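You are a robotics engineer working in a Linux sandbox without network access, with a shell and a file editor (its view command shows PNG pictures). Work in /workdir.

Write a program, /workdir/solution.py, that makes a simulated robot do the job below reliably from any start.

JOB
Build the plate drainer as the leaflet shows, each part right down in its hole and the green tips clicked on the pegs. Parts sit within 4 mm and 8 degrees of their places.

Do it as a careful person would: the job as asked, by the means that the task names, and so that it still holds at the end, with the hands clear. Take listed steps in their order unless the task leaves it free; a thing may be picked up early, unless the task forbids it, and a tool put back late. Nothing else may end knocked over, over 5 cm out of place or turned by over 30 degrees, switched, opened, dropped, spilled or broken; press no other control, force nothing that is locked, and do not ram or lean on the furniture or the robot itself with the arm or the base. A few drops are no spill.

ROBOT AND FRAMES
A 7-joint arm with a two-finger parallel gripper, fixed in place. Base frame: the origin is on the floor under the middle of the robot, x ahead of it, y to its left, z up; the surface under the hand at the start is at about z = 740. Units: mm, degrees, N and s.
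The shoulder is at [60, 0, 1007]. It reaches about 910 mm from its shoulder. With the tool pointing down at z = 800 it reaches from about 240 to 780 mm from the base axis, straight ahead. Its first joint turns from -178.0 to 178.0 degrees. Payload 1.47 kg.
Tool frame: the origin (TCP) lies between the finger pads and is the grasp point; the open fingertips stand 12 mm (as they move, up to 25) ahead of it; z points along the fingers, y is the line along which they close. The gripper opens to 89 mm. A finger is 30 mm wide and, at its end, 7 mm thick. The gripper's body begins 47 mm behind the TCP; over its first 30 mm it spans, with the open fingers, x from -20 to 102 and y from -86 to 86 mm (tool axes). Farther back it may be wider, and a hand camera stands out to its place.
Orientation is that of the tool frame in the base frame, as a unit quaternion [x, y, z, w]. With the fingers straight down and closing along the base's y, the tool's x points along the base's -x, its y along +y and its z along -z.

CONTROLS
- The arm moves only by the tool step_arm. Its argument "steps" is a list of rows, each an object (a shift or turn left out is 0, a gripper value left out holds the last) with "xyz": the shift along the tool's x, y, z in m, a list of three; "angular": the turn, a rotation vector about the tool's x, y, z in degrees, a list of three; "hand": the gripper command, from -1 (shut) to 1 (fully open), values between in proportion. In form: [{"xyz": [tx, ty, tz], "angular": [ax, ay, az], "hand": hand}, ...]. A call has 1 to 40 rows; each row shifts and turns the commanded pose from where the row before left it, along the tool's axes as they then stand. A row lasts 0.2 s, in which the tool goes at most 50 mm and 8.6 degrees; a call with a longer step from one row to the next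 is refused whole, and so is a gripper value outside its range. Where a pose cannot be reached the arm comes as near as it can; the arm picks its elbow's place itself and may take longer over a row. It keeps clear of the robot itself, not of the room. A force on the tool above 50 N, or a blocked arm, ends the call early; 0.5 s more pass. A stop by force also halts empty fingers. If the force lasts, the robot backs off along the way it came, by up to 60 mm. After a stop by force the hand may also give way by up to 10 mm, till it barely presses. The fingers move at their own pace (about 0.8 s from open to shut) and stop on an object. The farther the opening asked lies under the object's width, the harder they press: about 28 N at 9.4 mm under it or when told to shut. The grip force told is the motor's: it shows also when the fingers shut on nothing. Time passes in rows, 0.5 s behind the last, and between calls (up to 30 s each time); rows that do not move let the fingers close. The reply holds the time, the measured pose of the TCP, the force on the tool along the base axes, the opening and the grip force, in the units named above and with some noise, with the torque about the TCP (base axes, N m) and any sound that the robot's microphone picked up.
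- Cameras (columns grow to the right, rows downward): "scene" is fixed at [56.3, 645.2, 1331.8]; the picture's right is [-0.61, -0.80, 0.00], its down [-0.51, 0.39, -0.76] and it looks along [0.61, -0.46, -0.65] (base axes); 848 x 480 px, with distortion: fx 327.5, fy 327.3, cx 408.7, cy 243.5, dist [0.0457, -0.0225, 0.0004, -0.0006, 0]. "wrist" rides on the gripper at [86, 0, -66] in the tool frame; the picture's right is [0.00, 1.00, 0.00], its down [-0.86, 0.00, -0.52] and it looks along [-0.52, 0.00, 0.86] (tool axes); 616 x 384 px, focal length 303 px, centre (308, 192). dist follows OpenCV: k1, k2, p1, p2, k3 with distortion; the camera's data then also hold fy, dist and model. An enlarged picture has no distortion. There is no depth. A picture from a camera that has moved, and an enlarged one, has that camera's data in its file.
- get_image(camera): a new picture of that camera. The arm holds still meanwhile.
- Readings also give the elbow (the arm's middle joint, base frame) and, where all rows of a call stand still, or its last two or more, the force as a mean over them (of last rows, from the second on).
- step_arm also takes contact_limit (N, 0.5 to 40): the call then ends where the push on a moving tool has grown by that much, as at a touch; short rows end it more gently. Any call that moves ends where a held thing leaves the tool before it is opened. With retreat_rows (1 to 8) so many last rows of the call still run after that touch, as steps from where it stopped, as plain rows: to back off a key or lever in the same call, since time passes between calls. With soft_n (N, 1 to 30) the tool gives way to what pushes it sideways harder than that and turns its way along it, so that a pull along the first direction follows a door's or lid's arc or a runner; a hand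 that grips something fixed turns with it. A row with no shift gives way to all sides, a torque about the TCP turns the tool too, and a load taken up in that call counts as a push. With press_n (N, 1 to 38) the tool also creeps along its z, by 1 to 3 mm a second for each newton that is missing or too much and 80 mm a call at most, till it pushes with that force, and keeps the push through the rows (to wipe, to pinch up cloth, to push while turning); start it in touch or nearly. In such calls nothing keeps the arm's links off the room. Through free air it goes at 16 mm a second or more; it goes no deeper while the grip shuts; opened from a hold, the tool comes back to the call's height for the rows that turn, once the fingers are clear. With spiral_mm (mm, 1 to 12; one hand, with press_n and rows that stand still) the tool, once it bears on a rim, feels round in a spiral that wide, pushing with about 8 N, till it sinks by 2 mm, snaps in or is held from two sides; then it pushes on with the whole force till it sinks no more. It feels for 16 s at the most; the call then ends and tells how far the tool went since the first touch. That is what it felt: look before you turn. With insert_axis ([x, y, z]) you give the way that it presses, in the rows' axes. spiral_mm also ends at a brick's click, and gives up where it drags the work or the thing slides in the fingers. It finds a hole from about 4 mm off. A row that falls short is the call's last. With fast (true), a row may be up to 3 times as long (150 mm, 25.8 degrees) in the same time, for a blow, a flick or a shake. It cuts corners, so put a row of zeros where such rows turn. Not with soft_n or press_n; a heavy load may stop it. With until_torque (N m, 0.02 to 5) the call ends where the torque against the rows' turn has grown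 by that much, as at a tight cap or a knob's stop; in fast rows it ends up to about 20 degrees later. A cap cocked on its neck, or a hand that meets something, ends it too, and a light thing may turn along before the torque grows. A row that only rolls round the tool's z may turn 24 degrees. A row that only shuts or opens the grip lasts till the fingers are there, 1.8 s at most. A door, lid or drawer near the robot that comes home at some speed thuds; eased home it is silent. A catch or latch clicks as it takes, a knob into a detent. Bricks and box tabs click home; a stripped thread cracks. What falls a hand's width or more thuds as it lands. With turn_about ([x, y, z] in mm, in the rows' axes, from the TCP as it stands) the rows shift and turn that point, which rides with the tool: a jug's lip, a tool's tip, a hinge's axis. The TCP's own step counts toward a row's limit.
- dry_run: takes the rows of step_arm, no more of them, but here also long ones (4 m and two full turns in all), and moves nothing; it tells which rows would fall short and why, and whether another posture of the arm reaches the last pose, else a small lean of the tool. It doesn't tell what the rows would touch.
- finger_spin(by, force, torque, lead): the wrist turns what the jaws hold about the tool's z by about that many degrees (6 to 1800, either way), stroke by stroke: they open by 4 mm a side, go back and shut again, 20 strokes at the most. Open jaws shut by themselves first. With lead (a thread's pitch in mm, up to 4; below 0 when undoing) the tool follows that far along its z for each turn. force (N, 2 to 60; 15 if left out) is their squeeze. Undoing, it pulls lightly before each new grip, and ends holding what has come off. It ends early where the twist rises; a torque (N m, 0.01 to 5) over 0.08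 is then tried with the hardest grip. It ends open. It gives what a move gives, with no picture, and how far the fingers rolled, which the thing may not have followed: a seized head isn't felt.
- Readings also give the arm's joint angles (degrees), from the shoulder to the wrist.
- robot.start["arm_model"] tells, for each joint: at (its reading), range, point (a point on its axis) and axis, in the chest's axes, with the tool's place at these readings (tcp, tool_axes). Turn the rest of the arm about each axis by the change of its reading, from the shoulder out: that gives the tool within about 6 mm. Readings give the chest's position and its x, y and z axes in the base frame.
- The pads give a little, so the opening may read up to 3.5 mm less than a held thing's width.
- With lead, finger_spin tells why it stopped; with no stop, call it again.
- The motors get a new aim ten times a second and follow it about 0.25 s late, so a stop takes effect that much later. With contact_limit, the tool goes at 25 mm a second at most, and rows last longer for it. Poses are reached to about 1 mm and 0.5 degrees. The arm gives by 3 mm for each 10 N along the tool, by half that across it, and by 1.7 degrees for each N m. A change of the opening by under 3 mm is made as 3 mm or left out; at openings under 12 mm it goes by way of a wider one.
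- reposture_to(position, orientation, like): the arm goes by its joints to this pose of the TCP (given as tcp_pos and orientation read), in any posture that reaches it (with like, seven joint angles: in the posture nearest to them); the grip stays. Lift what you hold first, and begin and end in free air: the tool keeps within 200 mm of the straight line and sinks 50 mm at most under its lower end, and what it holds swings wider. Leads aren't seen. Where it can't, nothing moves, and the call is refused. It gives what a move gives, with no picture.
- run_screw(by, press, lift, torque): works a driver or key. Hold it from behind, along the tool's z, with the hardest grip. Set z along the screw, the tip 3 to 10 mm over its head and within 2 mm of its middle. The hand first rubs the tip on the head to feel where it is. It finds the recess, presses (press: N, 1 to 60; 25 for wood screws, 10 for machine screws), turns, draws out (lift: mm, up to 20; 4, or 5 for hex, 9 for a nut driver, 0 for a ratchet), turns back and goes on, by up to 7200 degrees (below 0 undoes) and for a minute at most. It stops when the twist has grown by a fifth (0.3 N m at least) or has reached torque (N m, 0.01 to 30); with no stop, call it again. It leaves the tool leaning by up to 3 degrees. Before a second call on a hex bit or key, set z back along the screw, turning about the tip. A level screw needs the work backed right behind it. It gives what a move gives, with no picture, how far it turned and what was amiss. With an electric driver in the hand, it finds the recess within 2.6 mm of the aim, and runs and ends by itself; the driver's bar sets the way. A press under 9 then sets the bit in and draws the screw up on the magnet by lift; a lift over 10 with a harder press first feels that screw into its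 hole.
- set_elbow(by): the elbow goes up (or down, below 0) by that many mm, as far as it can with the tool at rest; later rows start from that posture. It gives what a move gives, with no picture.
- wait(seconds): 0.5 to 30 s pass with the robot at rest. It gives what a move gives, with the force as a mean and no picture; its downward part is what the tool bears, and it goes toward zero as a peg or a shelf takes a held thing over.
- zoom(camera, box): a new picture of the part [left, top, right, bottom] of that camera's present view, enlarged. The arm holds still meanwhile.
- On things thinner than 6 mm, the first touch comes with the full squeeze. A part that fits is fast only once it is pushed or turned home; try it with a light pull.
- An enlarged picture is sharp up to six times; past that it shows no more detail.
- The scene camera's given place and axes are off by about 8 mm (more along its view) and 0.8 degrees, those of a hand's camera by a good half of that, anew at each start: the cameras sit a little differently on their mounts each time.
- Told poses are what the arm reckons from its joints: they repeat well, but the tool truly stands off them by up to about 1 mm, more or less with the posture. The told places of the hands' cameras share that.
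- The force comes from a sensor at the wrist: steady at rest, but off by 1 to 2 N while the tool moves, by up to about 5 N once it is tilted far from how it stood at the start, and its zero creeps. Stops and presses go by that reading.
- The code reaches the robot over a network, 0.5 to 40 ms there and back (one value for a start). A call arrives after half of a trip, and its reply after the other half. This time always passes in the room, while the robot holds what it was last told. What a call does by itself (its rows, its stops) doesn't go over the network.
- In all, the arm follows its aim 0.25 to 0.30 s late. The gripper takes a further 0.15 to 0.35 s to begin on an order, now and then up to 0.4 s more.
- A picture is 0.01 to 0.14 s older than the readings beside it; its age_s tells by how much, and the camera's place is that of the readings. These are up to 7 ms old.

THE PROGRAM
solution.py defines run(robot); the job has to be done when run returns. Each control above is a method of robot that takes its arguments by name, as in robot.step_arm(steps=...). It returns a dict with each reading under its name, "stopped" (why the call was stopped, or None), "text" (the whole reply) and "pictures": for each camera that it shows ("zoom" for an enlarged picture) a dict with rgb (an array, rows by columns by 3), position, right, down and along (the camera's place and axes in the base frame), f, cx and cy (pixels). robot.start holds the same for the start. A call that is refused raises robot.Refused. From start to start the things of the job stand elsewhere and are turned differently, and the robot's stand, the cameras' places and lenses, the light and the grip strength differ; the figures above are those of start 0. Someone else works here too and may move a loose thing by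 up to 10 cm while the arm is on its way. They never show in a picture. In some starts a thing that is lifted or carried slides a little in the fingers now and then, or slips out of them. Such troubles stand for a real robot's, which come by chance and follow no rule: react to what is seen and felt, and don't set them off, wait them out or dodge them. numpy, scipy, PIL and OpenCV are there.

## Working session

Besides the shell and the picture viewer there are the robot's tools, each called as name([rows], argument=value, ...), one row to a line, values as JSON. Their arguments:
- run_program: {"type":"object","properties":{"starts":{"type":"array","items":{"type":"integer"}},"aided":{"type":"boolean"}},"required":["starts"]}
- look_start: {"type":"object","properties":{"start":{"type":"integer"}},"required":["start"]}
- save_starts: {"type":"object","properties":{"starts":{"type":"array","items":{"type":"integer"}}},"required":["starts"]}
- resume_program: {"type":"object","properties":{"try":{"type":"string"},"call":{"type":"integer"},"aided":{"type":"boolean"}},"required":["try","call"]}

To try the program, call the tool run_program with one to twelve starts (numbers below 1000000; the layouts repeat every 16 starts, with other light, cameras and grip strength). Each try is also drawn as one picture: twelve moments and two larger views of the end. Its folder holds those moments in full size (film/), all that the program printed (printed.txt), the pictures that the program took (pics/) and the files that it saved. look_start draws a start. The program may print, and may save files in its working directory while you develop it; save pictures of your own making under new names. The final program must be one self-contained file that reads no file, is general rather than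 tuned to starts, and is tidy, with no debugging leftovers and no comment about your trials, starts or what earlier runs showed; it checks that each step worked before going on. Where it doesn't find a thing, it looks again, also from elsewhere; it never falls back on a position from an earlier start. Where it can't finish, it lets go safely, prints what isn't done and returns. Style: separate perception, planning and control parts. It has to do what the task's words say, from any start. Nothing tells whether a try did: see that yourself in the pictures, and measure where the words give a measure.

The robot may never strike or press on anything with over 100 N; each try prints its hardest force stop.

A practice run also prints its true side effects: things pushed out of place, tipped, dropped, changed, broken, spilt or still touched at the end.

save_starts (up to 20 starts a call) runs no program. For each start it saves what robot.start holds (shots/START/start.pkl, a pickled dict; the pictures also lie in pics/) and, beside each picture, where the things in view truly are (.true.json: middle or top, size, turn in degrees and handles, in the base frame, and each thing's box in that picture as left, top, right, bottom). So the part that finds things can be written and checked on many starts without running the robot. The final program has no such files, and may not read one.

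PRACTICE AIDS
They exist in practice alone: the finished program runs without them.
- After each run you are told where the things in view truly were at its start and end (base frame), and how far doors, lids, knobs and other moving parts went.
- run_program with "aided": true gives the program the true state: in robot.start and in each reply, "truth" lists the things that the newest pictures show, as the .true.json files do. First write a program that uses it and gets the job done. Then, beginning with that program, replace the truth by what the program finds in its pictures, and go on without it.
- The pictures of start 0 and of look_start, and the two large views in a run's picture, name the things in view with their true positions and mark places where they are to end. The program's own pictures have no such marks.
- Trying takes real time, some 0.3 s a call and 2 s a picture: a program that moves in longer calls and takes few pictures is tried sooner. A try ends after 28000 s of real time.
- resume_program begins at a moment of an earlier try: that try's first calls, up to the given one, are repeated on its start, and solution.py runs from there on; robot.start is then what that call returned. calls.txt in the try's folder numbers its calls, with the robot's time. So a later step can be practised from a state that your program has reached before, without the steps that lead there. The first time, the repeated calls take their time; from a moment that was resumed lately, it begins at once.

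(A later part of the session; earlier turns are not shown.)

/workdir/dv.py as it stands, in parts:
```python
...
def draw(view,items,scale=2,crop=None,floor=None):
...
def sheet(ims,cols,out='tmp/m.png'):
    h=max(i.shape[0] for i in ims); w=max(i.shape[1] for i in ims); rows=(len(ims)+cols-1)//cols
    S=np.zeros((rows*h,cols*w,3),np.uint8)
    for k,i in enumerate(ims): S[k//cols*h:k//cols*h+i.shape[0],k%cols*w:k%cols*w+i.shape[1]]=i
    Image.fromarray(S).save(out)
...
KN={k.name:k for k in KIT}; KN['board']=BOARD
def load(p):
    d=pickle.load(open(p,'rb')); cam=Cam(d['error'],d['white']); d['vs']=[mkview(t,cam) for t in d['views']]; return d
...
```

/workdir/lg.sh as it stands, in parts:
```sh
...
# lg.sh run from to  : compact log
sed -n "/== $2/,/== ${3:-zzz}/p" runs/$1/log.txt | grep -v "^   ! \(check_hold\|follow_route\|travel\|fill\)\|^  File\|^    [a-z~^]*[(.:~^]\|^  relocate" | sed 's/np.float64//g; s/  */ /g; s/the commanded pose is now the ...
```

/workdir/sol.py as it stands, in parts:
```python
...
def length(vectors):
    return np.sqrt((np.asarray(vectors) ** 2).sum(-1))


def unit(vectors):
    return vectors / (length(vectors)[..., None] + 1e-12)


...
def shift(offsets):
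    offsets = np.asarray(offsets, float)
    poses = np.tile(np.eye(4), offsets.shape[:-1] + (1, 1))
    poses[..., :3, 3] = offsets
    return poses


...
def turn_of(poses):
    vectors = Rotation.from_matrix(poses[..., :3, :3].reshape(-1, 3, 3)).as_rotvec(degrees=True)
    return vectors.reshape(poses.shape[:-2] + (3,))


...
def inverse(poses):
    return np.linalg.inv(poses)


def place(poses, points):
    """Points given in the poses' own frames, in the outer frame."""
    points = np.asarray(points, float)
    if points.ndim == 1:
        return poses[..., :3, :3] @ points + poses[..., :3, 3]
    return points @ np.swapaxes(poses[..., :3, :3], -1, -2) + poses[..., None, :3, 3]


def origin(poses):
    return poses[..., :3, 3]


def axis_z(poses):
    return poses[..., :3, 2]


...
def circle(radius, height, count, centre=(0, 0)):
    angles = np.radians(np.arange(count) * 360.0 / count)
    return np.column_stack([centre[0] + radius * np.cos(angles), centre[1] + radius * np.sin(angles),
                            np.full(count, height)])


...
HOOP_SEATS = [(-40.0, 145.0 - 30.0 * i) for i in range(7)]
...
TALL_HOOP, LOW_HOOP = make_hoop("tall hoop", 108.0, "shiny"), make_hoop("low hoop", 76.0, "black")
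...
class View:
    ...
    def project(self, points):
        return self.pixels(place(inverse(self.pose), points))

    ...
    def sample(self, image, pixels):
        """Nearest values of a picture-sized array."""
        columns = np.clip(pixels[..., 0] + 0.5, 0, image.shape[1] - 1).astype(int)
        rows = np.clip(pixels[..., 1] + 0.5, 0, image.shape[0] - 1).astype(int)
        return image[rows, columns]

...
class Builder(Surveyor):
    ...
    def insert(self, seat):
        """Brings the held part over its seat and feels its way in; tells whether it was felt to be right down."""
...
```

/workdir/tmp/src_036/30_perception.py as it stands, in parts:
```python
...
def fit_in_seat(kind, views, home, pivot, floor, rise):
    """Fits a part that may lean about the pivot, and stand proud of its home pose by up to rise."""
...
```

View /workdir/tmp/m.png

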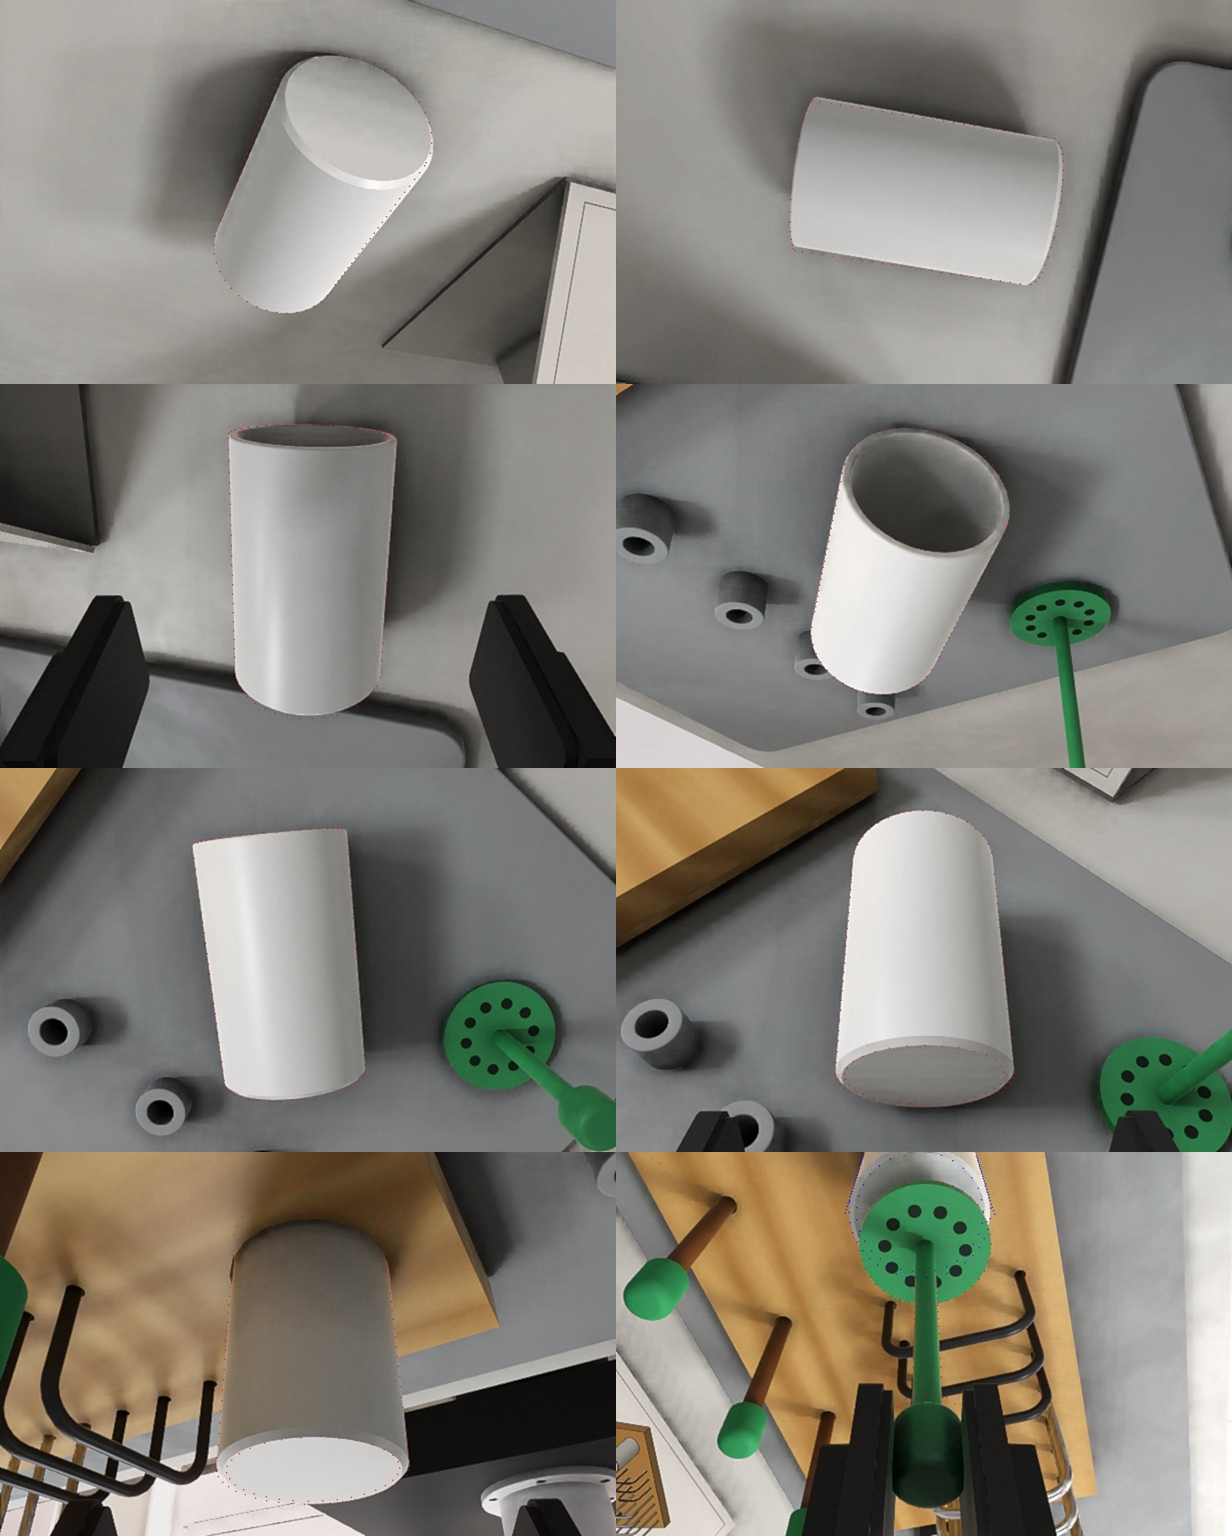

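```bash
cd /workdir && grep -n "bore" src/*.py | grep -v "^src/20" ; sed -n '/^def is_reversed/,/^def [a-z_]*(/p' src/30_perception.py; sed -n '/^def with_foot_near/,/^def [a-z_]*(/p' src/30_perception.py; sed -n '/^def hollow/,/^def [a-z_]*(/p' src/30_perception.py; sed -n '/^class View/,/^class /p' src/30_perception.py; sed -n 40,80p dv.py
```

```text
src/30_perception.py:496:    """Whether the pictures show a part's bore at the other end than this pose has it; the outline hardly tells."""
src/30_perception.py:497:    bore, vote = kind.bore, 0.0
src/30_perception.py:498:    for height, way in ((0.0, -1), (kind.height, 1)) if bore else ():
src/30_perception.py:502:                            for radius in (bore.inner, bore.outer))
src/30_perception.py:503:            hollow = np.clip((1 - np.median(inner / (outer + 3)) - bore.gloom) / 0.15, -1, 1)
src/30_perception.py:504:            vote += max(0.0, facing - 0.15) * hollow * (1 if height == bore.end else -1)
src/60_job.py:199:                                     kind.size + 20, axis_z(part.pose) if kind.bore else None)
def is_reversed(kind, views, pose):
    """Whether the pictures show a part's bore at the other end than this pose has it; the outline hardly tells."""
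    bore, vote = kind.bore, 0.0
    for height, way in ((0.0, -1), (kind.height, 1)) if bore else ():
        for view in views:
            facing = way * unit(origin(view.pose) - place(pose, height * Z)) @ axis_z(pose)
            inner, outer = (view.sample(view.rgb, view.project(place(pose, circle(radius, height, 24)))).sum(-1)
                            for radius in (bore.inner, bore.outer))
            hollow = np.clip((1 - np.median(inner / (outer + 3)) - bore.gloom) / 0.15, -1, 1)
            vote += max(0.0, facing - 0.15) * hollow * (1 if height == bore.end else -1)
    return vote < 0


def with_foot_near(kind, pose, spot):
def with_foot_near(kind, pose, spot):
    """A peg's ends look alike: its foot is taken to be the end that is nearer to the spot."""
    ends = (pose, pose @ kind.inverted) if kind is PEG else (pose,)
    return min(ends, key=lambda end: length(origin(end) - spot))


def fit_at_rest(kind, views, pose):
class View:
    """A picture from the hand camera. The camera tells how it truly sits on its mount."""

    def __init__(self, picture, camera, opening):
        self.rgb = np.asarray(picture["rgb"], np.float32)
        self.told = pose_from([picture[k] for k in ("right", "down", "along")], picture["position"])
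        self.focal = picture["f"]
        self.centre = np.array([picture["cx"], picture["cy"]]) - 0.5
        self.camera, self.opening = camera, opening
        self.kept = {}

    @property
    def pose(self):
        return self.told @ self.camera.error

    def keep(self, key, make):
        if key not in self.kept:
            self.kept[key] = make()

    def forget(self):
        self.kept = {}

    def pixels(self, local):
        return local[..., :2] / np.maximum(local[..., 2:], 1e-3) * self.focal + self.centre

    def project(self, points):
        return self.pixels(place(inverse(self.pose), points))

    def rays(self, pixels):
        local = np.concatenate([(pixels - self.centre) / self.focal, np.ones(pixels.shape[:-1] + (1,))], -1)
        return local @ self.pose[:3, :3].T

    def on_level(self, pixels, level):
        rays, eye = self.rays(pixels), origin(self.pose)
        return eye + rays * ((level - eye[2]) / np.minimum(rays[..., 2:], -1e-3))

    def sample(self, image, pixels):
        """Nearest values of a picture-sized array."""
        columns = np.clip(pixels[..., 0] + 0.5, 0, image.shape[1] - 1).astype(int)
        rows = np.clip(pixels[..., 1] + 0.5, 0, image.shape[0] - 1).astype(int)
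        return image[rows, columns]

    def clear(self):
        """Where the picture shows something other than the fingers."""
        def make():
            mask = np.zeros(self.rgb.shape[:2], np.uint8)
            mask[3:-3, 3:-3] = 1
            for low, high in finger_boxes(self.opening)[:8]:
                corners = lattice(*zip(low - 0.8, high + 0.8))
                pixels = self.pixels(place(inverse(CAMERA_IN_TOOL @ self.camera.error), corners))
                cv2.fillConvexPoly(mask, cv2.convexHull(np.clip(pixels, -9999, 9999).astype(np.int32)), 0)
            return mask > 0
        return self.keep("clear", make)

    def without(self, balls):
        """The same picture, but blind where it shows these balls."""
        view, mask = copy(self), self.clear().astype(np.uint8)
        local = place(inverse(self.pose), balls[:, :3])
        for pixel, radius, depth in zip(self.pixels(local), balls[:, 3] + 2.5, local[:, 2]):
            if depth > 40:
                cv2.circle(mask, (round(pixel[0]), round(pixel[1])), round(radius * self.focal / depth), 0, -1)
        view.kept = {**self.kept, "clear": mask > 0}
        return view

    def shows(self, points):
        return self.sample(self.clear(), self.project(points))

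    def colour(self, name):
        """How much each pixel is of that colour, from 0 to 1."""
        def make():
            return colour_share(cv2.GaussianBlur(self.rgb, (0, 0), 0.8) / self.camera.white, name)
        return self.keep(name, make)

    def slopes(self):
        return self.keep("slopes", lambda: slopes_of(cv2.GaussianBlur(self.rgb, (0, 0), 1.0)))

    def wires(self, finish):
        """How much each pixel stands out as part of something as thin as wire, from 0 to 1. The values
        are complex, with twice the angle of the wire's normal."""
        def make():
            middle = self.on_level(self.centre - (0, 0.1 * len(self.rgb)), TABLE_GUESS + 40)
            width = WIRE * self.focal / length(middle - origin(self.pose))
            rgb = cv2.GaussianBlur(self.rgb, (0, 0), max(0.6, width / 10))
            disc = cv2.getStructuringElement(cv2.MORPH_ELLIPSE, (2 * int(0.85 * width) + 1,) * 2)
            high, low = (cv2.morphologyEx(rgb, way, disc) for way in (cv2.MORPH_CLOSE, cv2.MORPH_OPEN))
            contrast = ((high - rgb) / 1.5 if finish == "black" else high - low).max(-1) / (high.mean(-1) + 40)
            share = cv2.GaussianBlur(np.clip((contrast - 0.05) / 0.15, 0, 1), (0, 0), width / 4)
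            across, down = slopes_of(rgb)
            real, imaginary, power = (cv2.GaussianBlur(part.sum(-1), (0, 0), width / 2) for part in
                                      (across ** 2 - down ** 2, 2 * across * down, across ** 2 + down ** 2))
            return share * (real + 1j * imaginary) / (power + 1e-3)
        return self.keep(finish, make)

    def faintest(self):
        """The least slope that stands out from the grain."""
        return self.keep("faintest", lambda: 0.5 + 2.0 * np.percentile(length(self.slopes()[0][::4, ::4]), 40))

    def evidence(self, colour, blur):
        """Edge directions as complex numbers, spread over blur pixels.

        Those of a colour point out of it; else their angle is doubled and so has no sign.
        """
        blur = 2 ** (round(2 * np.log2(max(blur, 1.0))) / 2)

        def make():
            if colour:
                across, down = slopes_of(cv2.GaussianBlur(self.colour(colour), (0, 0), blur))
                field = -(across + 1j * down) * 2.8 * blur
            else:
                across, down = self.slopes()
                power = (across ** 2 + down ** 2).sum(-1) + (1.5 * self.faintest()) ** 2
                parts = [cv2.GaussianBlur(part.sum(-1) / power, (0, 0), blur)
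                         for part in (across ** 2 - down ** 2, 2 * across * down)]
                field = (parts[0] + 1j * parts[1]) * max(1.0, blur / 2)
            return (field / np.maximum(1, abs(field))).astype(np.complex64)
        return self.keep((colour, blur), make)

    def expect(self, outline, poses, floor=None):
        """Where an outline shows: points in the camera's frame, pixels, normals and weights."""
        to_camera = inverse(self.pose) @ poses
        points, normals, weights = outline.seen_from(origin(inverse(to_camera)))
        local = place(to_camera, points)
        pixels = self.pixels(local)
        normals = unit(normals @ np.swapaxes(to_camera[..., :2, :3], -1, -2))
        weights = weights * self.sample(self.clear(), pixels)
        if floor is not None:
            weights = weights * (local @ self.pose[2, :3] + self.pose[2, 3] > floor)
        return local, pixels, normals, weights


def slopes_of(image):
    return cv2.Sobel(image, cv2.CV_32F, 1, 0) / 8, cv2.Sobel(image, cv2.CV_32F, 0, 1) / 8


def colour_share(rgb, name):
    red, green, blue = np.moveaxis(rgb, -1, 0)
    if name == "green":
        share = ((green - np.maximum(red, blue)) / (green + 10) - 0.10) / 0.12
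    elif name == "brown":
        share = np.minimum(((red - blue) / (red + 20) - 0.17) / 0.06,
                           ((red - green) / (abs(red - blue) + 3) - 0.45) / 0.08)
    else:
        share = np.minimum((red - blue) / (red + 20) - 0.25, (red - green) / (red + 20) - 0.03) / 0.06
    return np.clip(share, 0, 1).astype(np.float32)


def white_of(views):
    """The colour cast, from the greyish pixels."""
    rgb = np.vstack([view.rgb[::4, ::4].reshape(-1, 3) for view in views])
    grey = rgb[(rgb.min(1) > 50) & (rgb.max(1) < 245) & (rgb.min(1) > 0.75 * rgb.max(1))]
    return np.median(grey / grey.mean(1, keepdims=True), axis=0) if len(grey) else np.ones(3, np.float32)


# ---- the board, and the camera's seat on its mount

def wood_centres(picture, level):
    """Where the patches of wood in any camera's picture lie at that level, the largest first."""
    wood = colour_share(np.asarray(picture["rgb"], np.float32), "wood") > 0.5
    _, _, stats, centres = cv2.connectedComponentsWithStats(
        cv2.morphologyEx(wood.astype(np.uint8), cv2.MORPH_OPEN, np.ones((5, 5))))
    found = []
    for index in 1 + np.argsort(-stats[1:, cv2.CC_STAT_AREA])[:3]:
        right, down = (centres[index] - (picture["cx"], picture["cy"])) / picture["f"]
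        ray = np.array([right, down, 1.0]) @ np.array([picture[k] for k in ("right", "down", "along")])
        if ray[2] < -0.2 and stats[index, cv2.CC_STAT_AREA] > 400:
            found.append(picture["position"] + ray * (level - picture["position"][2]) / ray[2])
    return found


def hole_spots(view, level):
    """Middles of the small dark spots in wood, in pixels."""
    size = 2 * int(10 * view.focal / (origin(view.pose)[2] - level)) + 1
    red, wood = view.rgb[..., 0], view.colour("wood")
    around = cv2.morphologyEx(cv2.GaussianBlur(red, (0, 0), 1.0), cv2.MORPH_CLOSE, np.ones((size, size)))
    dark = 1 - red / (around + 1)
    count, labels, stats, _ = cv2.connectedComponentsWithStats((dark > 0.35).astype(np.uint8))
    spots = []
    for index in range(1, count):
        left, top, width, height, area = stats[index]
        if (area < 8 or max(width, height) > min(size, 2.5 * min(width, height)) or min(left, top) < 6
                or left + width > red.shape[1] - 6 or top + height > red.shape[0] - 6):
            continue
        window = np.s_[top - 5:top + height + 5, left - 5:left + width + 5]
        spot = cv2.dilate((labels[window] == index).astype(np.uint8), np.ones((5, 5)))
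        ring = cv2.dilate(spot, np.ones((5, 5))) > spot
        if wood[window][ring].mean() > 0.9 and dark[window][ring].max() < 0.25:
            moments = cv2.moments(np.clip((dark[window] - 0.1) / 0.4, 0, 1) * spot)
            spots.append((left - 5 + moments["m10"] / moments["m00"], top - 5 + moments["m01"] / moments["m00"]))
    return np.array(spots).reshape(-1, 2)


def recognise_board(view, level):
    """The board's rough pose from its pattern of holes, with the spots seen and the holes that
    they are; or None."""
    spots = hole_spots(view, level)
    if len(spots) < 12:
        return None
    points = view.on_level(spots, level)
    steps = points[:, None] - points
    gaps = length(steps) + 1e6 * np.eye(len(points))
    pitch = np.median(gaps.min(1))
    if abs(pitch - 30) > 8:
        return None
    eye = origin(view.pose)
    points = eye + (points - eye) * 30 / pitch
    rows = np.degrees(np.angle(np.exp(2j * np.radians(heading(steps[abs(gaps - pitch) < 3]))).sum())) / 2
    poses = np.concatenate([shift((points[:, None] - place(facing, HOLES)).reshape(-1, 3)) @ facing
                            for facing in turn(Z, [rows - 90, rows + 90])])
    misses = length(place(poses, HOLES)[:, :, None] - points)
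    best = np.minimum(misses.min(-1), 7).sum(1).argmin()
    found = misses[best].min(-1) < 7
    if found.sum() < 13 or found[-4:].sum() < 2:
        return None
    return poses[best], spots[misses[best].argmin(-1)[found]], HOLES[found]


def calibrate(sightings, board, camera):
    """Fits the camera's seat and the board's pose to the holes seen; returns the board's pose."""
    # The unknowns: the camera's error, the board's, and that of the arm's reckoning in each view.
    spreads = np.array([(5, 5, 8, 0.7, 0.7, 0.7), (50, 50, 50, 0.02, 0.02, 10)]
                       + [(0.5, 0.5, 0.5, 0.08, 0.08, 0.08)] * len(sightings))

    def motions(values):
        values = values.reshape(-1, 6) * spreads
        return shift(values[:, :3]) @ turn(values[:, 3:])

    def misses(values):
        error, board_error, *view_errors = motions(values)
        found = [view.pixels(place(inverse(view.told @ error @ slack) @ board @ board_error, holes)) - spots
                 for (view, spots, holes), slack in zip(sightings, view_errors)]
        return np.r_[np.concatenate(found).ravel() / 0.2, values]

    solution = least_squares(misses, np.zeros(spreads.size), loss="soft_l1", f_scale=3.0)
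    if np.median(abs(solution.fun)) > 3:
        raise Trouble("the pictures of the board do not agree")
    camera.error, board_error = motions(solution.x)[:2]
    return board @ board_error


# ---- fitting outlines to pictures

class Fit:
def offline(st,path=None,cls=None):
    B,cam,vs=survey(path or f'runs/008_start{st}/survey.pkl')
    S=(cls or Surveyor).__new__(cls or Surveyor); start=pickle.load(open(f'shots/{st%16}/start.pkl','rb'))
    S.kinematics=Kinematics(start); S.room=Room(S.kinematics,740.); S.room.board=B; S.room.fixtures=[None]
    S.find_board=lambda: vs[:5]
    sets=[vs[5:8],vs[8:11]]
    S.look_from_round=lambda c,d,n: sets.pop(0) if sets else []
    return S,vs
KN={k.name:k for k in KIT}; KN['board']=BOARD
def load(p):
    d=pickle.load(open(p,'rb')); cam=Cam(d['error'],d['white']); d['vs']=[mkview(t,cam) for t in d['views']]; return d
def state(run,seat='peg1'):
    d=pickle.load(open(f'runs/{run}/state_{seat}.pkl','rb')); R=Room(Kinematics(d['start']),d['level']); R.board=d['board']
    R.parts=[Part(KN[n],p) for n,p,s in d['parts']]; R.supports=[Slab(*s) for s in d['supports']]; R.fixtures=[Slab(*s) for s in d['fixtures']]; R.supports[1]=BoardSlab(R.board)
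    seats=leaflet_steps(); old=[f for f in R.fixtures if abs(f.high[0]-57)<.1]
    if old:
        R.fixtures=[f for f in R.fixtures if f not in old]; ps=np.array([f.pose for f in old]); R.supports.append(Slab(shift((*origin(ps).mean(0)[:2],R.table_level+10))@turn(Z,heading(ps[:,:3,0].mean(0))),(*-RACK_HALF,0),(*RACK_HALF,16)))
    for p,(n,_,s) in zip(R.parts,d['parts']):
        if s: p.seat=[x for x in seats if x.name==s][0]; p.seat.part=p
    return R,Cam(d['error'],d['white']),seats,d
def runviews(run,cam,upto,opening=12.2):
    fs=[f for f in sorted(glob.glob(f'runs/{run}/pics/*.png')) if 'scene' not in f]
    return [View(pic(f),cam,opening) for f in fs[:upto]],fs[:upto]
```

```bash
cd /workdir && ls runs/*/o*_pot_inspect.pkl | wc -l; ls runs/*/o*_pot_check.pkl | wc -l; ls runs/*/o*_pot_pick.pkl | wc -l; df -h . | tail -1
cat > tmp/t80.py <<'P'
from dv import *
rows=[];ims=[]
for p in sorted(glob.glob('runs/*/o*_pot_inspect.pkl')):
    d=load(p); name,pose=d['items'][0]
    if name!='pot': continue
    for v in d['vs']:
        for h,way in((0,-1),(95,1)):
            f=way*unit(origin(v.pose)-place(pose,h*Z))@axis_z(pose)
            if f<.2: continue
            g=cv2.GaussianBlur(v.rgb.sum(-1),(0,0),1.5)
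            S=lambda r,n=24:v.sample(g,v.project(place(pose,circle(r,h,n))))
            inner,outer=S(21),S(27.5); disc=np.r_[S(21),S(15),S(8)]
            lo,hi=np.percentile(disc,(10,90))
            rows.append((h,round(f,2),round(1-np.median(inner/(outer+3)),2),round((hi-lo)/hi,2),p[5:-16]))
            c=v.project(place(pose,h*Z)); ims.append((h,(hi-lo)/hi,cv2.getRectSubPix(v.rgb.astype(np.uint8),(180,180),(float(c[0]),float(c[1])))))
for r in sorted(rows,key=lambda r:(r[0],r[3])): print(*r)
sheet([i[2] for i in sorted(ims,key=lambda i:i[:2])],9)
P
python3 -c "import sys; sys.path.insert(0,'.'); exec(open('tmp/t80.py').read())"
```

```text
45
78
104
/dev/vda        252G   15G   67G  18% /
0 0.67 -0.15 0.15 027_start0/o046
0 0.33 -0.12 0.16 022_start16/o049
0 0.66 -0.13 0.18 026_start48/o051
0 0.63 -0.08 0.18 036_start115/o061
0 0.65 -0.11 0.19 023_start35/o049
0 0.64 -0.12 0.19 029_start51/o051
0 0.64 -0.11 0.2 023_start32/o054
0 0.65 -0.13 0.21 023_start35/o053
0 0.65 -0.1 0.21 023_start35/o055
0 0.65 -0.14 0.21 023_start35/o057
0 0.67 -0.11 0.21 023_start35/o061
0 0.67 -0.1 0.21 023_start35/o063
0 0.69 -0.12 0.21 023_start35/o065
0 0.63 -0.19 0.21 027_start0/o043
0 0.66 -0.14 0.21 036_start112/o062
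0 0.66 -0.12 0.22 023_start35/o051
0 0.66 -0.13 0.22 023_start35/o059
0 0.67 -0.11 0.23 023_start35/o067
0 0.74 0.48 0.5 022_start26/o052
0 0.68 0.21 0.56 036_start112/o064
0 0.72 0.45 0.61 022_start18/o055
0 0.89 0.58 0.63 022_start22/o049
0 0.72 0.4 0.64 022_start22/o049
0 0.98 0.57 0.76 022_start18/o055
0 0.99 0.54 0.78 022_start26/o052
95 0.49 0.48 0.33 029_start53/o049
95 0.21 0.21 0.35 022_start26/o054
95 0.23 0.24 0.36 022_start22/o051
95 0.23 0.25 0.38 022_start18/o057
95 0.21 0.23 0.39 022_start16/o051
95 0.69 0.38 0.39 027_start0/o048
95 0.68 0.31 0.45 023_start32/o056
95 0.5 0.36 0.45 026_start33/o048
95 0.72 0.47 0.49 021_start14/o087
95 0.72 0.53 0.53 022_start17/o046
95 0.73 0.54 0.55 022_start20/o048
95 0.67 0.3 0.55 026_start48/o053
95 0.7 0.46 0.59 029_start51/o053
95 0.33 0.04 0.61 021_start5/o074
95 0.69 0.41 0.64 036_start115/o063
95 0.89 0.58 0.67 022_start17/o049
95 0.89 0.58 0.7 029_start53/o049
95 0.9 0.58 0.71 022_start17/o049
95 0.9 0.61 0.72 022_start20/o048
95 0.9 0.59 0.75 021_start14/o087
95 0.99 0.56 0.8 022_start17/o046
95 0.9 0.51 0.83 026_start33/o048
```

View /workdir/tmp/m.png

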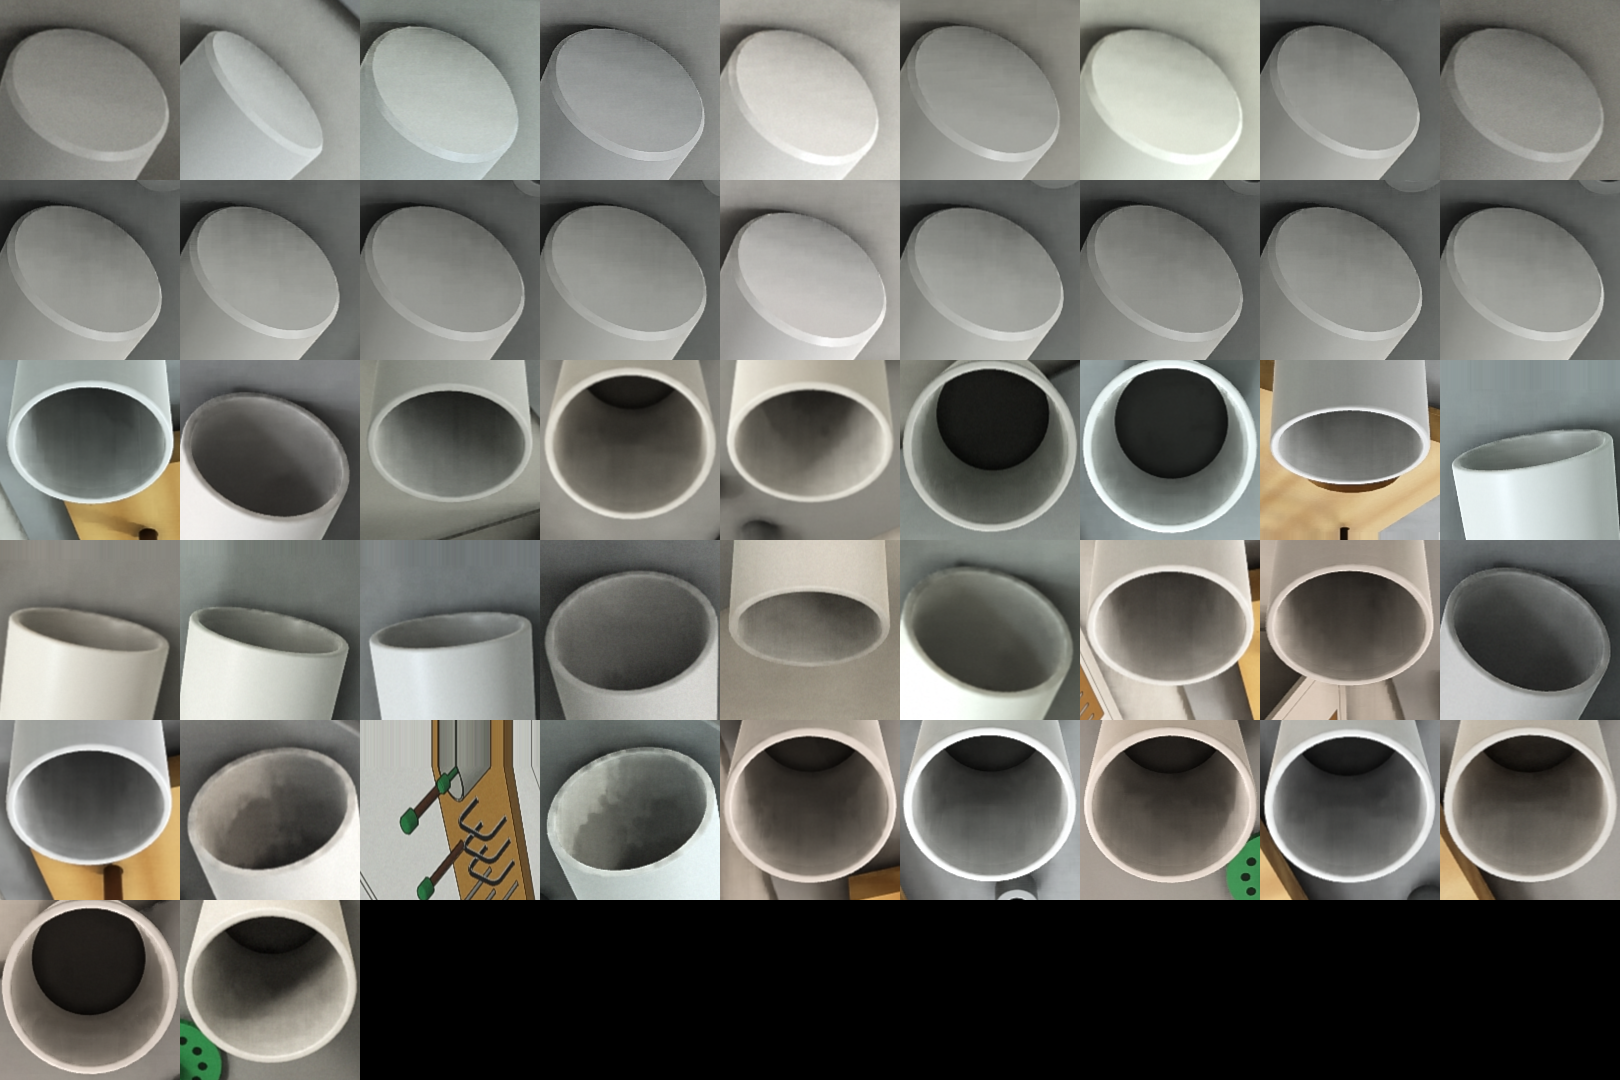

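```bash
cd /workdir && cat > tmp/t81.py <<'P'
from dv import *
rng=np.random.default_rng(0)
import collections
R=collections.defaultdict(list)
files=sorted(glob.glob('runs/*/o*_pot_inspect.pkl'))+sorted(glob.glob('runs/0[23]*/o*_pot_check.pkl'))+sorted(glob.glob('runs/0[23]*/o*_tip?_inspect.pkl'))
for p in files:
    if '021_start5/' in p: continue
    d=load(p); name,pose0=d['items'][0]
    if name not in('pot','tip'): continue
    k=KN[name]
    flip=any(s in p for s in('022_start26/o052','022_start18/o055','022_start22/o049','036_start112/o064','036_start112/o067'))
    if flip: pose0=pose0@k.inverted
    for v in d['vs']:
        g=v.rgb.sum(-1)
        for h,way in((0,-1),(k.height,1)):
            f=way*unit(origin(v.pose)-place(pose0,h*Z))@axis_z(pose0)
            if f<.3: continue
            A=[]
            for t in range(8):
                pose=shift(rng.normal(0,1,3)*(1.0 if name=='pot' else .4)*(t>0))@pose0
                S=lambda r,n=24:v.sample(g,v.project(place(pose,circle(r,h,n))))
                b=k.bore; inner,outer=S(b.inner),S(b.outer); disc=np.r_[inner,S(b.inner*2/3),S(b.inner/3)]
                A.append((1-np.median(inner/(outer+3)),1-np.percentile(disc,15)/(np.median(outer)+3),1-np.percentile(disc,15)/(np.percentile(np.r_[disc,outer],85)+3)))
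            R[name,'open' if h==b.end else 'shut','check' in p].append((f,np.array(A),p[5:-4]))
for key,L in sorted(R.items()):
    A=np.concatenate([l[1] for l in L]); print(key,len(L),'facing',np.percentile([l[0] for l in L],(0,50,100)))
    for j in range(3): print('   ',j,np.percentile(A[:,j],(0,2,10,50,90,98,100)))
    s=1 if key[1]=='open' else -1
    print('    worst',[(round(l[0],2),l[1].mean(0).round(2).tolist(),l[2]) for l in sorted(L,key=lambda l:s*l[1][:,1].mean())[:4]])
P
python3 -c "import sys; sys.path.insert(0,'.'); exec(open('tmp/t81.py').read())" | sed 's/np.float64//g'
```

```text
('pot', 'open', False) 24 facing [0.49 0.73 0.99]
    0 [-0.1  -0.01  0.24  0.47  0.59  0.61  0.63]
    1 [-0.02  0.28  0.51  0.71  0.87  0.9   0.91]
    2 [0.36 0.41 0.51 0.7  0.87 0.9  0.91]
    worst [((0.69), [0.28999999165534973, 0.4300000071525574, 0.46000000834465027], '027_start0/o048_pot_inspect'), ((0.68), [0.18000000715255737, 0.4699999988079071, 0.5799999833106995], '036_start112/o064_pot_inspect'), ((0.5), [0.3100000023841858, 0.5, 0.47999998927116394], '026_start33/o048_pot_inspect'), ((0.49), [0.38999998569488525, 0.5099999904632568, 0.5099999904632568], '029_start53/o049_pot_inspect')]
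('pot', 'open', True) 59 facing [0.35 0.83 0.85]
    0 [-0.19  0.19  0.31  0.48  0.58  0.61  0.63]
    1 [0.12 0.45 0.64 0.77 0.81 0.82 0.83]
    2 [0.37 0.45 0.64 0.76 0.8  0.82 0.83]
    worst [((0.35), [0.44999998807907104, 0.49000000953674316, 0.47999998927116394], '029_start51/o056_pot_check'), ((0.37), [0.41999998688697815, 0.5, 0.5099999904632568], '036_start115/o066_pot_check'), ((0.64), [0.30000001192092896, 0.550000011920929, 0.5899999737739563], '022_start18/o060_pot_check'), ((0.59), [0.47999998927116394, 0.5899999737739563, 0.5699999928474426], '036_start120/o058_pot_check')]
('pot', 'shut', False) 18 facing [0.33 0.66 0.69]
    0 [-0.39 -0.31 -0.19 -0.07  0.01  0.03  0.05]
    1 [-0.25 -0.2  -0.11 -0.    0.08  0.12  0.15]
    2 [0.1  0.13 0.15 0.19 0.21 0.21 0.22]
    worst [((0.66), [-0.029999999329447746, 0.07000000029802322, 0.20000000298023224], '023_start35/o051_pot_inspect'), ((0.66), [-0.019999999552965164, 0.05999999865889549, 0.20000000298023224], '023_start35/o059_pot_inspect'), ((0.67), [-0.029999999329447746, 0.05000000074505806, 0.20000000298023224], '023_start35/o061_pot_inspect'), ((0.69), [-0.07000000029802322, 0.029999999329447746, 0.20000000298023224], '023_start35/o065_pot_inspect')]
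('pot', 'shut', True) 1 facing [0.36 0.36 0.36]
    0 [-0.09 -0.09 -0.08 -0.02  0.01  0.01  0.01]
    1 [-0.07 -0.07 -0.07 -0.01  0.01  0.01  0.01]
    2 [0.03 0.03 0.03 0.03 0.03 0.03 0.03]
    worst [((0.36), [-0.029999999329447746, -0.019999999552965164, 0.029999999329447746], '036_start112/o067_pot_check')]
('tip', 'open', False) 58 facing [0.31 0.7  0.92]
    0 [-0.24 -0.17 -0.08  0.62  0.77  0.86  0.91]
    1 [-0.19 -0.13 -0.05  0.68  0.82  0.88  0.93]
    2 [0.02 0.05 0.07 0.66 0.81 0.87 0.92]
    worst [((0.92), [-0.1599999964237213, -0.14000000059604645, 0.05999999865889549], '021_start14/o032_tip2_inspect'), ((0.92), [-0.1899999976158142, -0.12999999523162842, 0.09000000357627869], '021_start12/o018_tip1_inspect'), ((0.79), [-0.15000000596046448, -0.11999999731779099, 0.07000000029802322], '022_start23/o021_tip3_inspect'), ((0.91), [-0.09000000357627869, -0.05999999865889549, 0.05999999865889549], '022_start21/o111_tip3_inspect')]
('tip', 'shut', False) 186 facing [0.31 0.78 0.93]
    0 [-3.74 -1.21 -0.53 -0.13  0.09  0.21  0.39]
    1 [-3.29 -1.23 -0.54 -0.1   0.14  0.29  0.62]
    2 [0.03 0.03 0.04 0.06 0.1  0.21 0.87]
    worst [((0.82), [0.05999999865889549, 0.5099999904632568, 0.5699999928474426], '027_start6/o071_tip3_inspect'), ((0.47), [0.3700000047683716, 0.4099999964237213, 0.3199999928474426], '021_start2/o035_tip1_inspect'), ((0.55), [0.33000001311302185, 0.33000001311302185, 0.1899999976158142], '023_start41/o024_tip3_inspect'), ((0.31), [0.23000000417232513, 0.25, 0.2199999988079071], '021_start14/o034_tip2_inspect')]
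```

```bash
cd /workdir && cat > tmp/t82.py <<'P'
from dv import *
rng=np.random.default_rng(0)
import collections
R=collections.defaultdict(list)
files=sorted(glob.glob('runs/*/o*_pot_inspect.pkl'))+sorted(glob.glob('runs/0[23]*/o*_pot_check.pkl'))+sorted(glob.glob('runs/0[23]*/o*_tip?_inspect.pkl'))
for p in files:
    if '021_start5/' in p: continue
    d=load(p); name,pose0=d['items'][0]
    if name not in('pot','tip'): continue
    k=KN[name]
    flip=any(s in p for s in('022_start26/o052','022_start18/o055','022_start22/o049','036_start112/o064','036_start112/o067'))
    if flip: pose0=pose0@k.inverted
    for v in d['vs']:
        g=v.rgb.sum(-1)
        for h,way in((0,-1),(k.height,1)):
            f=way*unit(origin(v.pose)-place(pose0,h*Z))@axis_z(pose0)
            if f<.2: continue
            A=[]
            for t in range(8):
                pose=shift(rng.normal(0,1,3)*(1.0 if name=='pot' else .4)*(t>0))@pose0
                S=lambda r,n=24:v.sample(g,v.project(place(pose,circle(r,h,n))))
                b=k.bore; disc=np.concatenate([S(b.outer*s) for s in(.2,.45,.7,1)]); lo,hi=np.percentile(disc,(15,85))
                A.append(1-lo/(hi+3))
            c=v.project(place(pose0,h*Z)); im=cv2.getRectSubPix(draw(v,[(k,pose0,(255,0,0))],1),(160,160),(float(c[0]),float(c[1])))
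            R[name,'open' if h==b.end else 'shut'].append((f,np.array(A),p[5:-4],im))
ims=[]
for key,L in sorted(R.items()):
    A=np.concatenate([l[1] for l in L]); print(key,len(L),np.percentile(A,(0,2,10,50,90,98,100)))
    s=1 if key[1]=='open' else -1
    W=sorted(L,key=lambda l:s*l[1].mean())[:10]; ims+=[l[3] for l in W]
    print('    worst',[(round(float(l[0]),2),round(float(l[1].mean()),2),l[2][:16]) for l in W])
sheet(ims,10)
P
python3 -c "import sys; sys.path.insert(0,'.'); exec(open('tmp/t82.py').read())" | sed 's/np.float64//g'
```

```text
('pot', 'open') 87 [0.21 0.35 0.52 0.72 0.78 0.86 0.9 ]
    worst [(0.23, 0.35, '022_start22/o051'), (0.21, 0.36, '022_start26/o054'), (0.21, 0.39, '022_start16/o051'), (0.23, 0.39, '022_start18/o057'), (0.5, 0.41, '026_start33/o048'), (0.69, 0.43, '027_start0/o048_'), (0.35, 0.44, '029_start51/o056'), (0.49, 0.5, '029_start53/o049'), (0.37, 0.53, '036_start115/o06'), (0.61, 0.53, '022_start26/o057')]
('pot', 'shut') 19 [0.04 0.04 0.18 0.22 0.27 0.3  0.31]
    worst [(0.67, 0.27, '023_start35/o067'), (0.66, 0.26, '036_start112/o06'), (0.65, 0.26, '023_start35/o055'), (0.66, 0.24, '023_start35/o059'), (0.67, 0.24, '023_start35/o063'), (0.65, 0.24, '023_start35/o053'), (0.69, 0.24, '023_start35/o065'), (0.65, 0.24, '023_start35/o057'), (0.63, 0.23, '027_start0/o043_'), (0.67, 0.23, '023_start35/o061')]
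('tip', 'open') 67 [0.03 0.15 0.24 0.68 0.82 0.95 0.98]
    worst [(0.42, 0.03, '020_start14/o031'), (0.77, 0.15, '022_start25/o024'), (0.92, 0.19, '022_start23/o021'), (0.92, 0.19, '022_start25/o024'), (0.78, 0.2, '021_start14/o032'), (0.91, 0.23, '022_start21/o111'), (0.91, 0.25, '022_start21/o111'), (0.92, 0.25, '021_start14/o032'), (0.78, 0.26, '021_start12/o018'), (0.79, 0.28, '022_start23/o021')]
('tip', 'shut') 188 [0.07 0.12 0.15 0.19 0.41 0.78 0.94]
    worst [(0.73, 0.92, '028_start3/o063_'), (0.73, 0.92, '028_start3/o061_'), (0.61, 0.77, '031_start104/o02'), (0.74, 0.77, '028_start7/o036_'), (0.68, 0.77, '028_start3/o055_'), (0.82, 0.76, '027_start6/o071_'), (0.76, 0.59, '028_start3/o041_'), (0.58, 0.59, '028_start4/o039_'), (0.58, 0.53, '028_start4/o066_'), (0.58, 0.49, '028_start4/o074_')]
```

View /workdir/tmp/m.png

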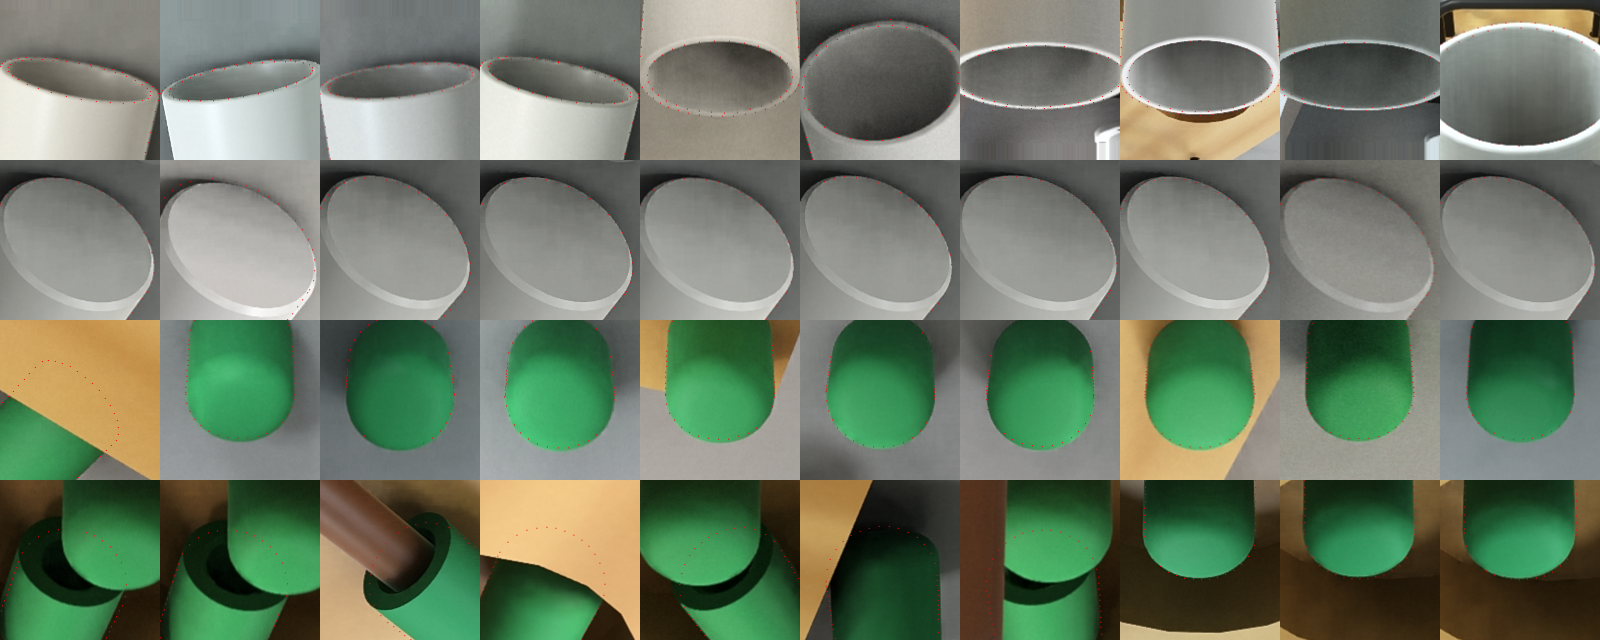

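```bash
cd /workdir && cat > tmp/t83.py <<'P'
from dv import *
for run in sys.argv[1:]:
  print(run)
  for p in sorted(glob.glob(f'runs/{run}/o*_hoop[1-7]_*.pkl')):
    if 'pick' in p and d is not None and length(origin(load(p)['items'][0][1])-origin(d['board']))>170: continue
    d=load(p); B=d['board']; out=[]
    for h in range(min(4,int(p.split('_hoop')[1][0]))):
        home=B@shift((*HOOP_SEATS[h],-18.5))
        f=fit_in_seat(TALL_HOOP,d['vs'],home,home,B[2,3],0)
        out.append('%5.1f(%.2f)'%(turn_of(inverse(home)@f.pose)[0],f.quality))
    print(p.split('/')[-1],*out)
P
python3 -c "import sys; sys.path.insert(0,'.'); d=None; exec(open('tmp/t83.py').read())" 036_start118; sed -n '/^def fit_in_seat/,/^def [a-z_]*(/p' src/30_perception.py; grep -n "UpsideDown" -A2 src/*.py | head -30
```

```text
036_start118
o025_hoop1_pick.pkl  -0.6(0.11)
o026_hoop1_seat.pkl   0.2(0.52)
o027_hoop1_check.pkl   1.9(0.79)
o028_hoop1_pick.pkl   2.1(0.79)
o029_hoop1_check.pkl   0.1(0.84)
o031_hoop2_seat.pkl   0.1(0.72)   0.1(0.47)
o032_hoop2_check.pkl   0.0(0.83)   4.2(0.86)
o033_hoop2_pick.pkl  -0.3(0.81)   4.1(0.82)
o034_hoop2_check.pkl  -0.0(0.82)   1.8(0.87)
o035_hoop2_pick.pkl  -0.2(0.78)   1.9(0.84)
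o036_hoop2_check.pkl   0.1(0.83)   3.3(0.87)
o037_hoop2_pick.pkl  -0.3(0.81)   3.2(0.87)
o038_hoop2_check.pkl  -0.2(0.79)  -0.2(0.86)
o040_hoop3_seat.pkl  -0.2(0.76)   0.0(0.71)  -0.6(0.45)
o041_hoop3_check.pkl  -0.2(0.80)  -0.1(0.85)   4.0(0.88)
o042_hoop3_pick.pkl  -0.2(0.77)   0.1(0.80)   4.1(0.82)
o043_hoop3_check.pkl  -0.4(0.78)  -0.2(0.78)  -1.5(0.84)
o044_hoop3_pick.pkl  -0.2(0.79)  -0.2(0.82)  -1.5(0.83)
o045_hoop3_check.pkl  -0.4(0.78)  -0.2(0.78)  -3.7(0.85)
o046_hoop3_pick.pkl  -0.3(0.77)  -0.2(0.84)  -3.7(0.85)
o047_hoop3_check.pkl  -0.1(0.79)   0.1(0.82)   2.1(0.85)
o048_hoop3_pick.pkl  -0.2(0.78)  -0.0(0.81)   2.0(0.86)
o049_hoop3_check.pkl  -0.3(0.78)  -0.1(0.81)  -0.1(0.85)
o051_hoop4_seat.pkl  -0.4(0.78)  -0.2(0.71)  -0.3(0.79)  -0.0(0.44)
o052_hoop4_check.pkl  -0.3(0.77)  -0.2(0.80)  -0.1(0.77)   0.1(0.84)
o054_hoop5_hunt.pkl   4.4(0.66)   0.1(0.65)  -0.1(0.67)  -0.3(0.72)
o055_hoop5_inspect.pkl   4.6(0.80)   0.2(0.71)   0.3(0.69)   0.0(0.00)
o057_hoop5_inspect.pkl   3.8(0.88)  -0.4(0.86)  -0.6(0.99)   0.0(0.00)
o059_hoop5_seat.pkl   0.0(0.00)   0.5(0.48)  -0.8(0.65)  -0.3(0.71)
o060_hoop5_check.pkl   0.0(0.00)   0.0(0.00)   3.1(0.65)  -0.6(0.68)
o062_hoop6_seat.pkl   2.9(0.77)   0.0(0.63)  -0.2(0.81)  -0.1(0.81)
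o063_hoop6_check.pkl   0.0(0.00)  -0.3(0.45)   0.2(0.72)  -0.2(0.84)
o065_hoop7_seat.pkl   1.2(0.65)   0.7(0.72)  -0.3(0.83)  -0.1(0.81)
o066_hoop7_check.pkl   0.0(0.00)   0.0(0.00)  -0.7(0.89)   0.4(0.76)
def fit_in_seat(kind, views, home, pivot, floor, rise):
    """Fits a part that may lean about the pivot, and stand proud of its home pose by up to rise."""
    leans = span(-4, 4, 2)
    guesses = variants(home, pivot, z=span(0, rise, 2), about_x=leans, about_y=leans if kind.round else [0])
    spread = (0.7, 0.7, 0.2 + rise / 3, *((1.5, 1.5, 0.01) if kind.round else (3, 1, 0.2)))
    searched = best_fit(kind, views, guesses, 1.5, spread, floor, pivot, home)
    direct = refine(kind, views, home, spread, pivot, floor=floor, reaches=(4.0, 3.0, 2.0, 1.2, 0.8))
    return searched if searched.quality > direct.quality + 0.02 else direct


def fit_in_hand(kind, views, expected, pads, doubt, squeeze):
src/50_control.py:91:class UpsideDown(Trouble):
src/50_control.py-92-    """A tip slides right down its peg without a click: the peg stands on its head."""
src/50_control.py-93-
--
src/70_build.py:215:            raise UpsideDown(f"{seat.host.name} stands on its head")
src/70_build.py-216-
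src/70_build.py-217-    def look_from_high(self, seat):
--
src/70_build.py:356:            except UpsideDown:
src/70_build.py-357-                self.turn_over(seat.host)
src/70_build.py-358-            if seat.part:
```

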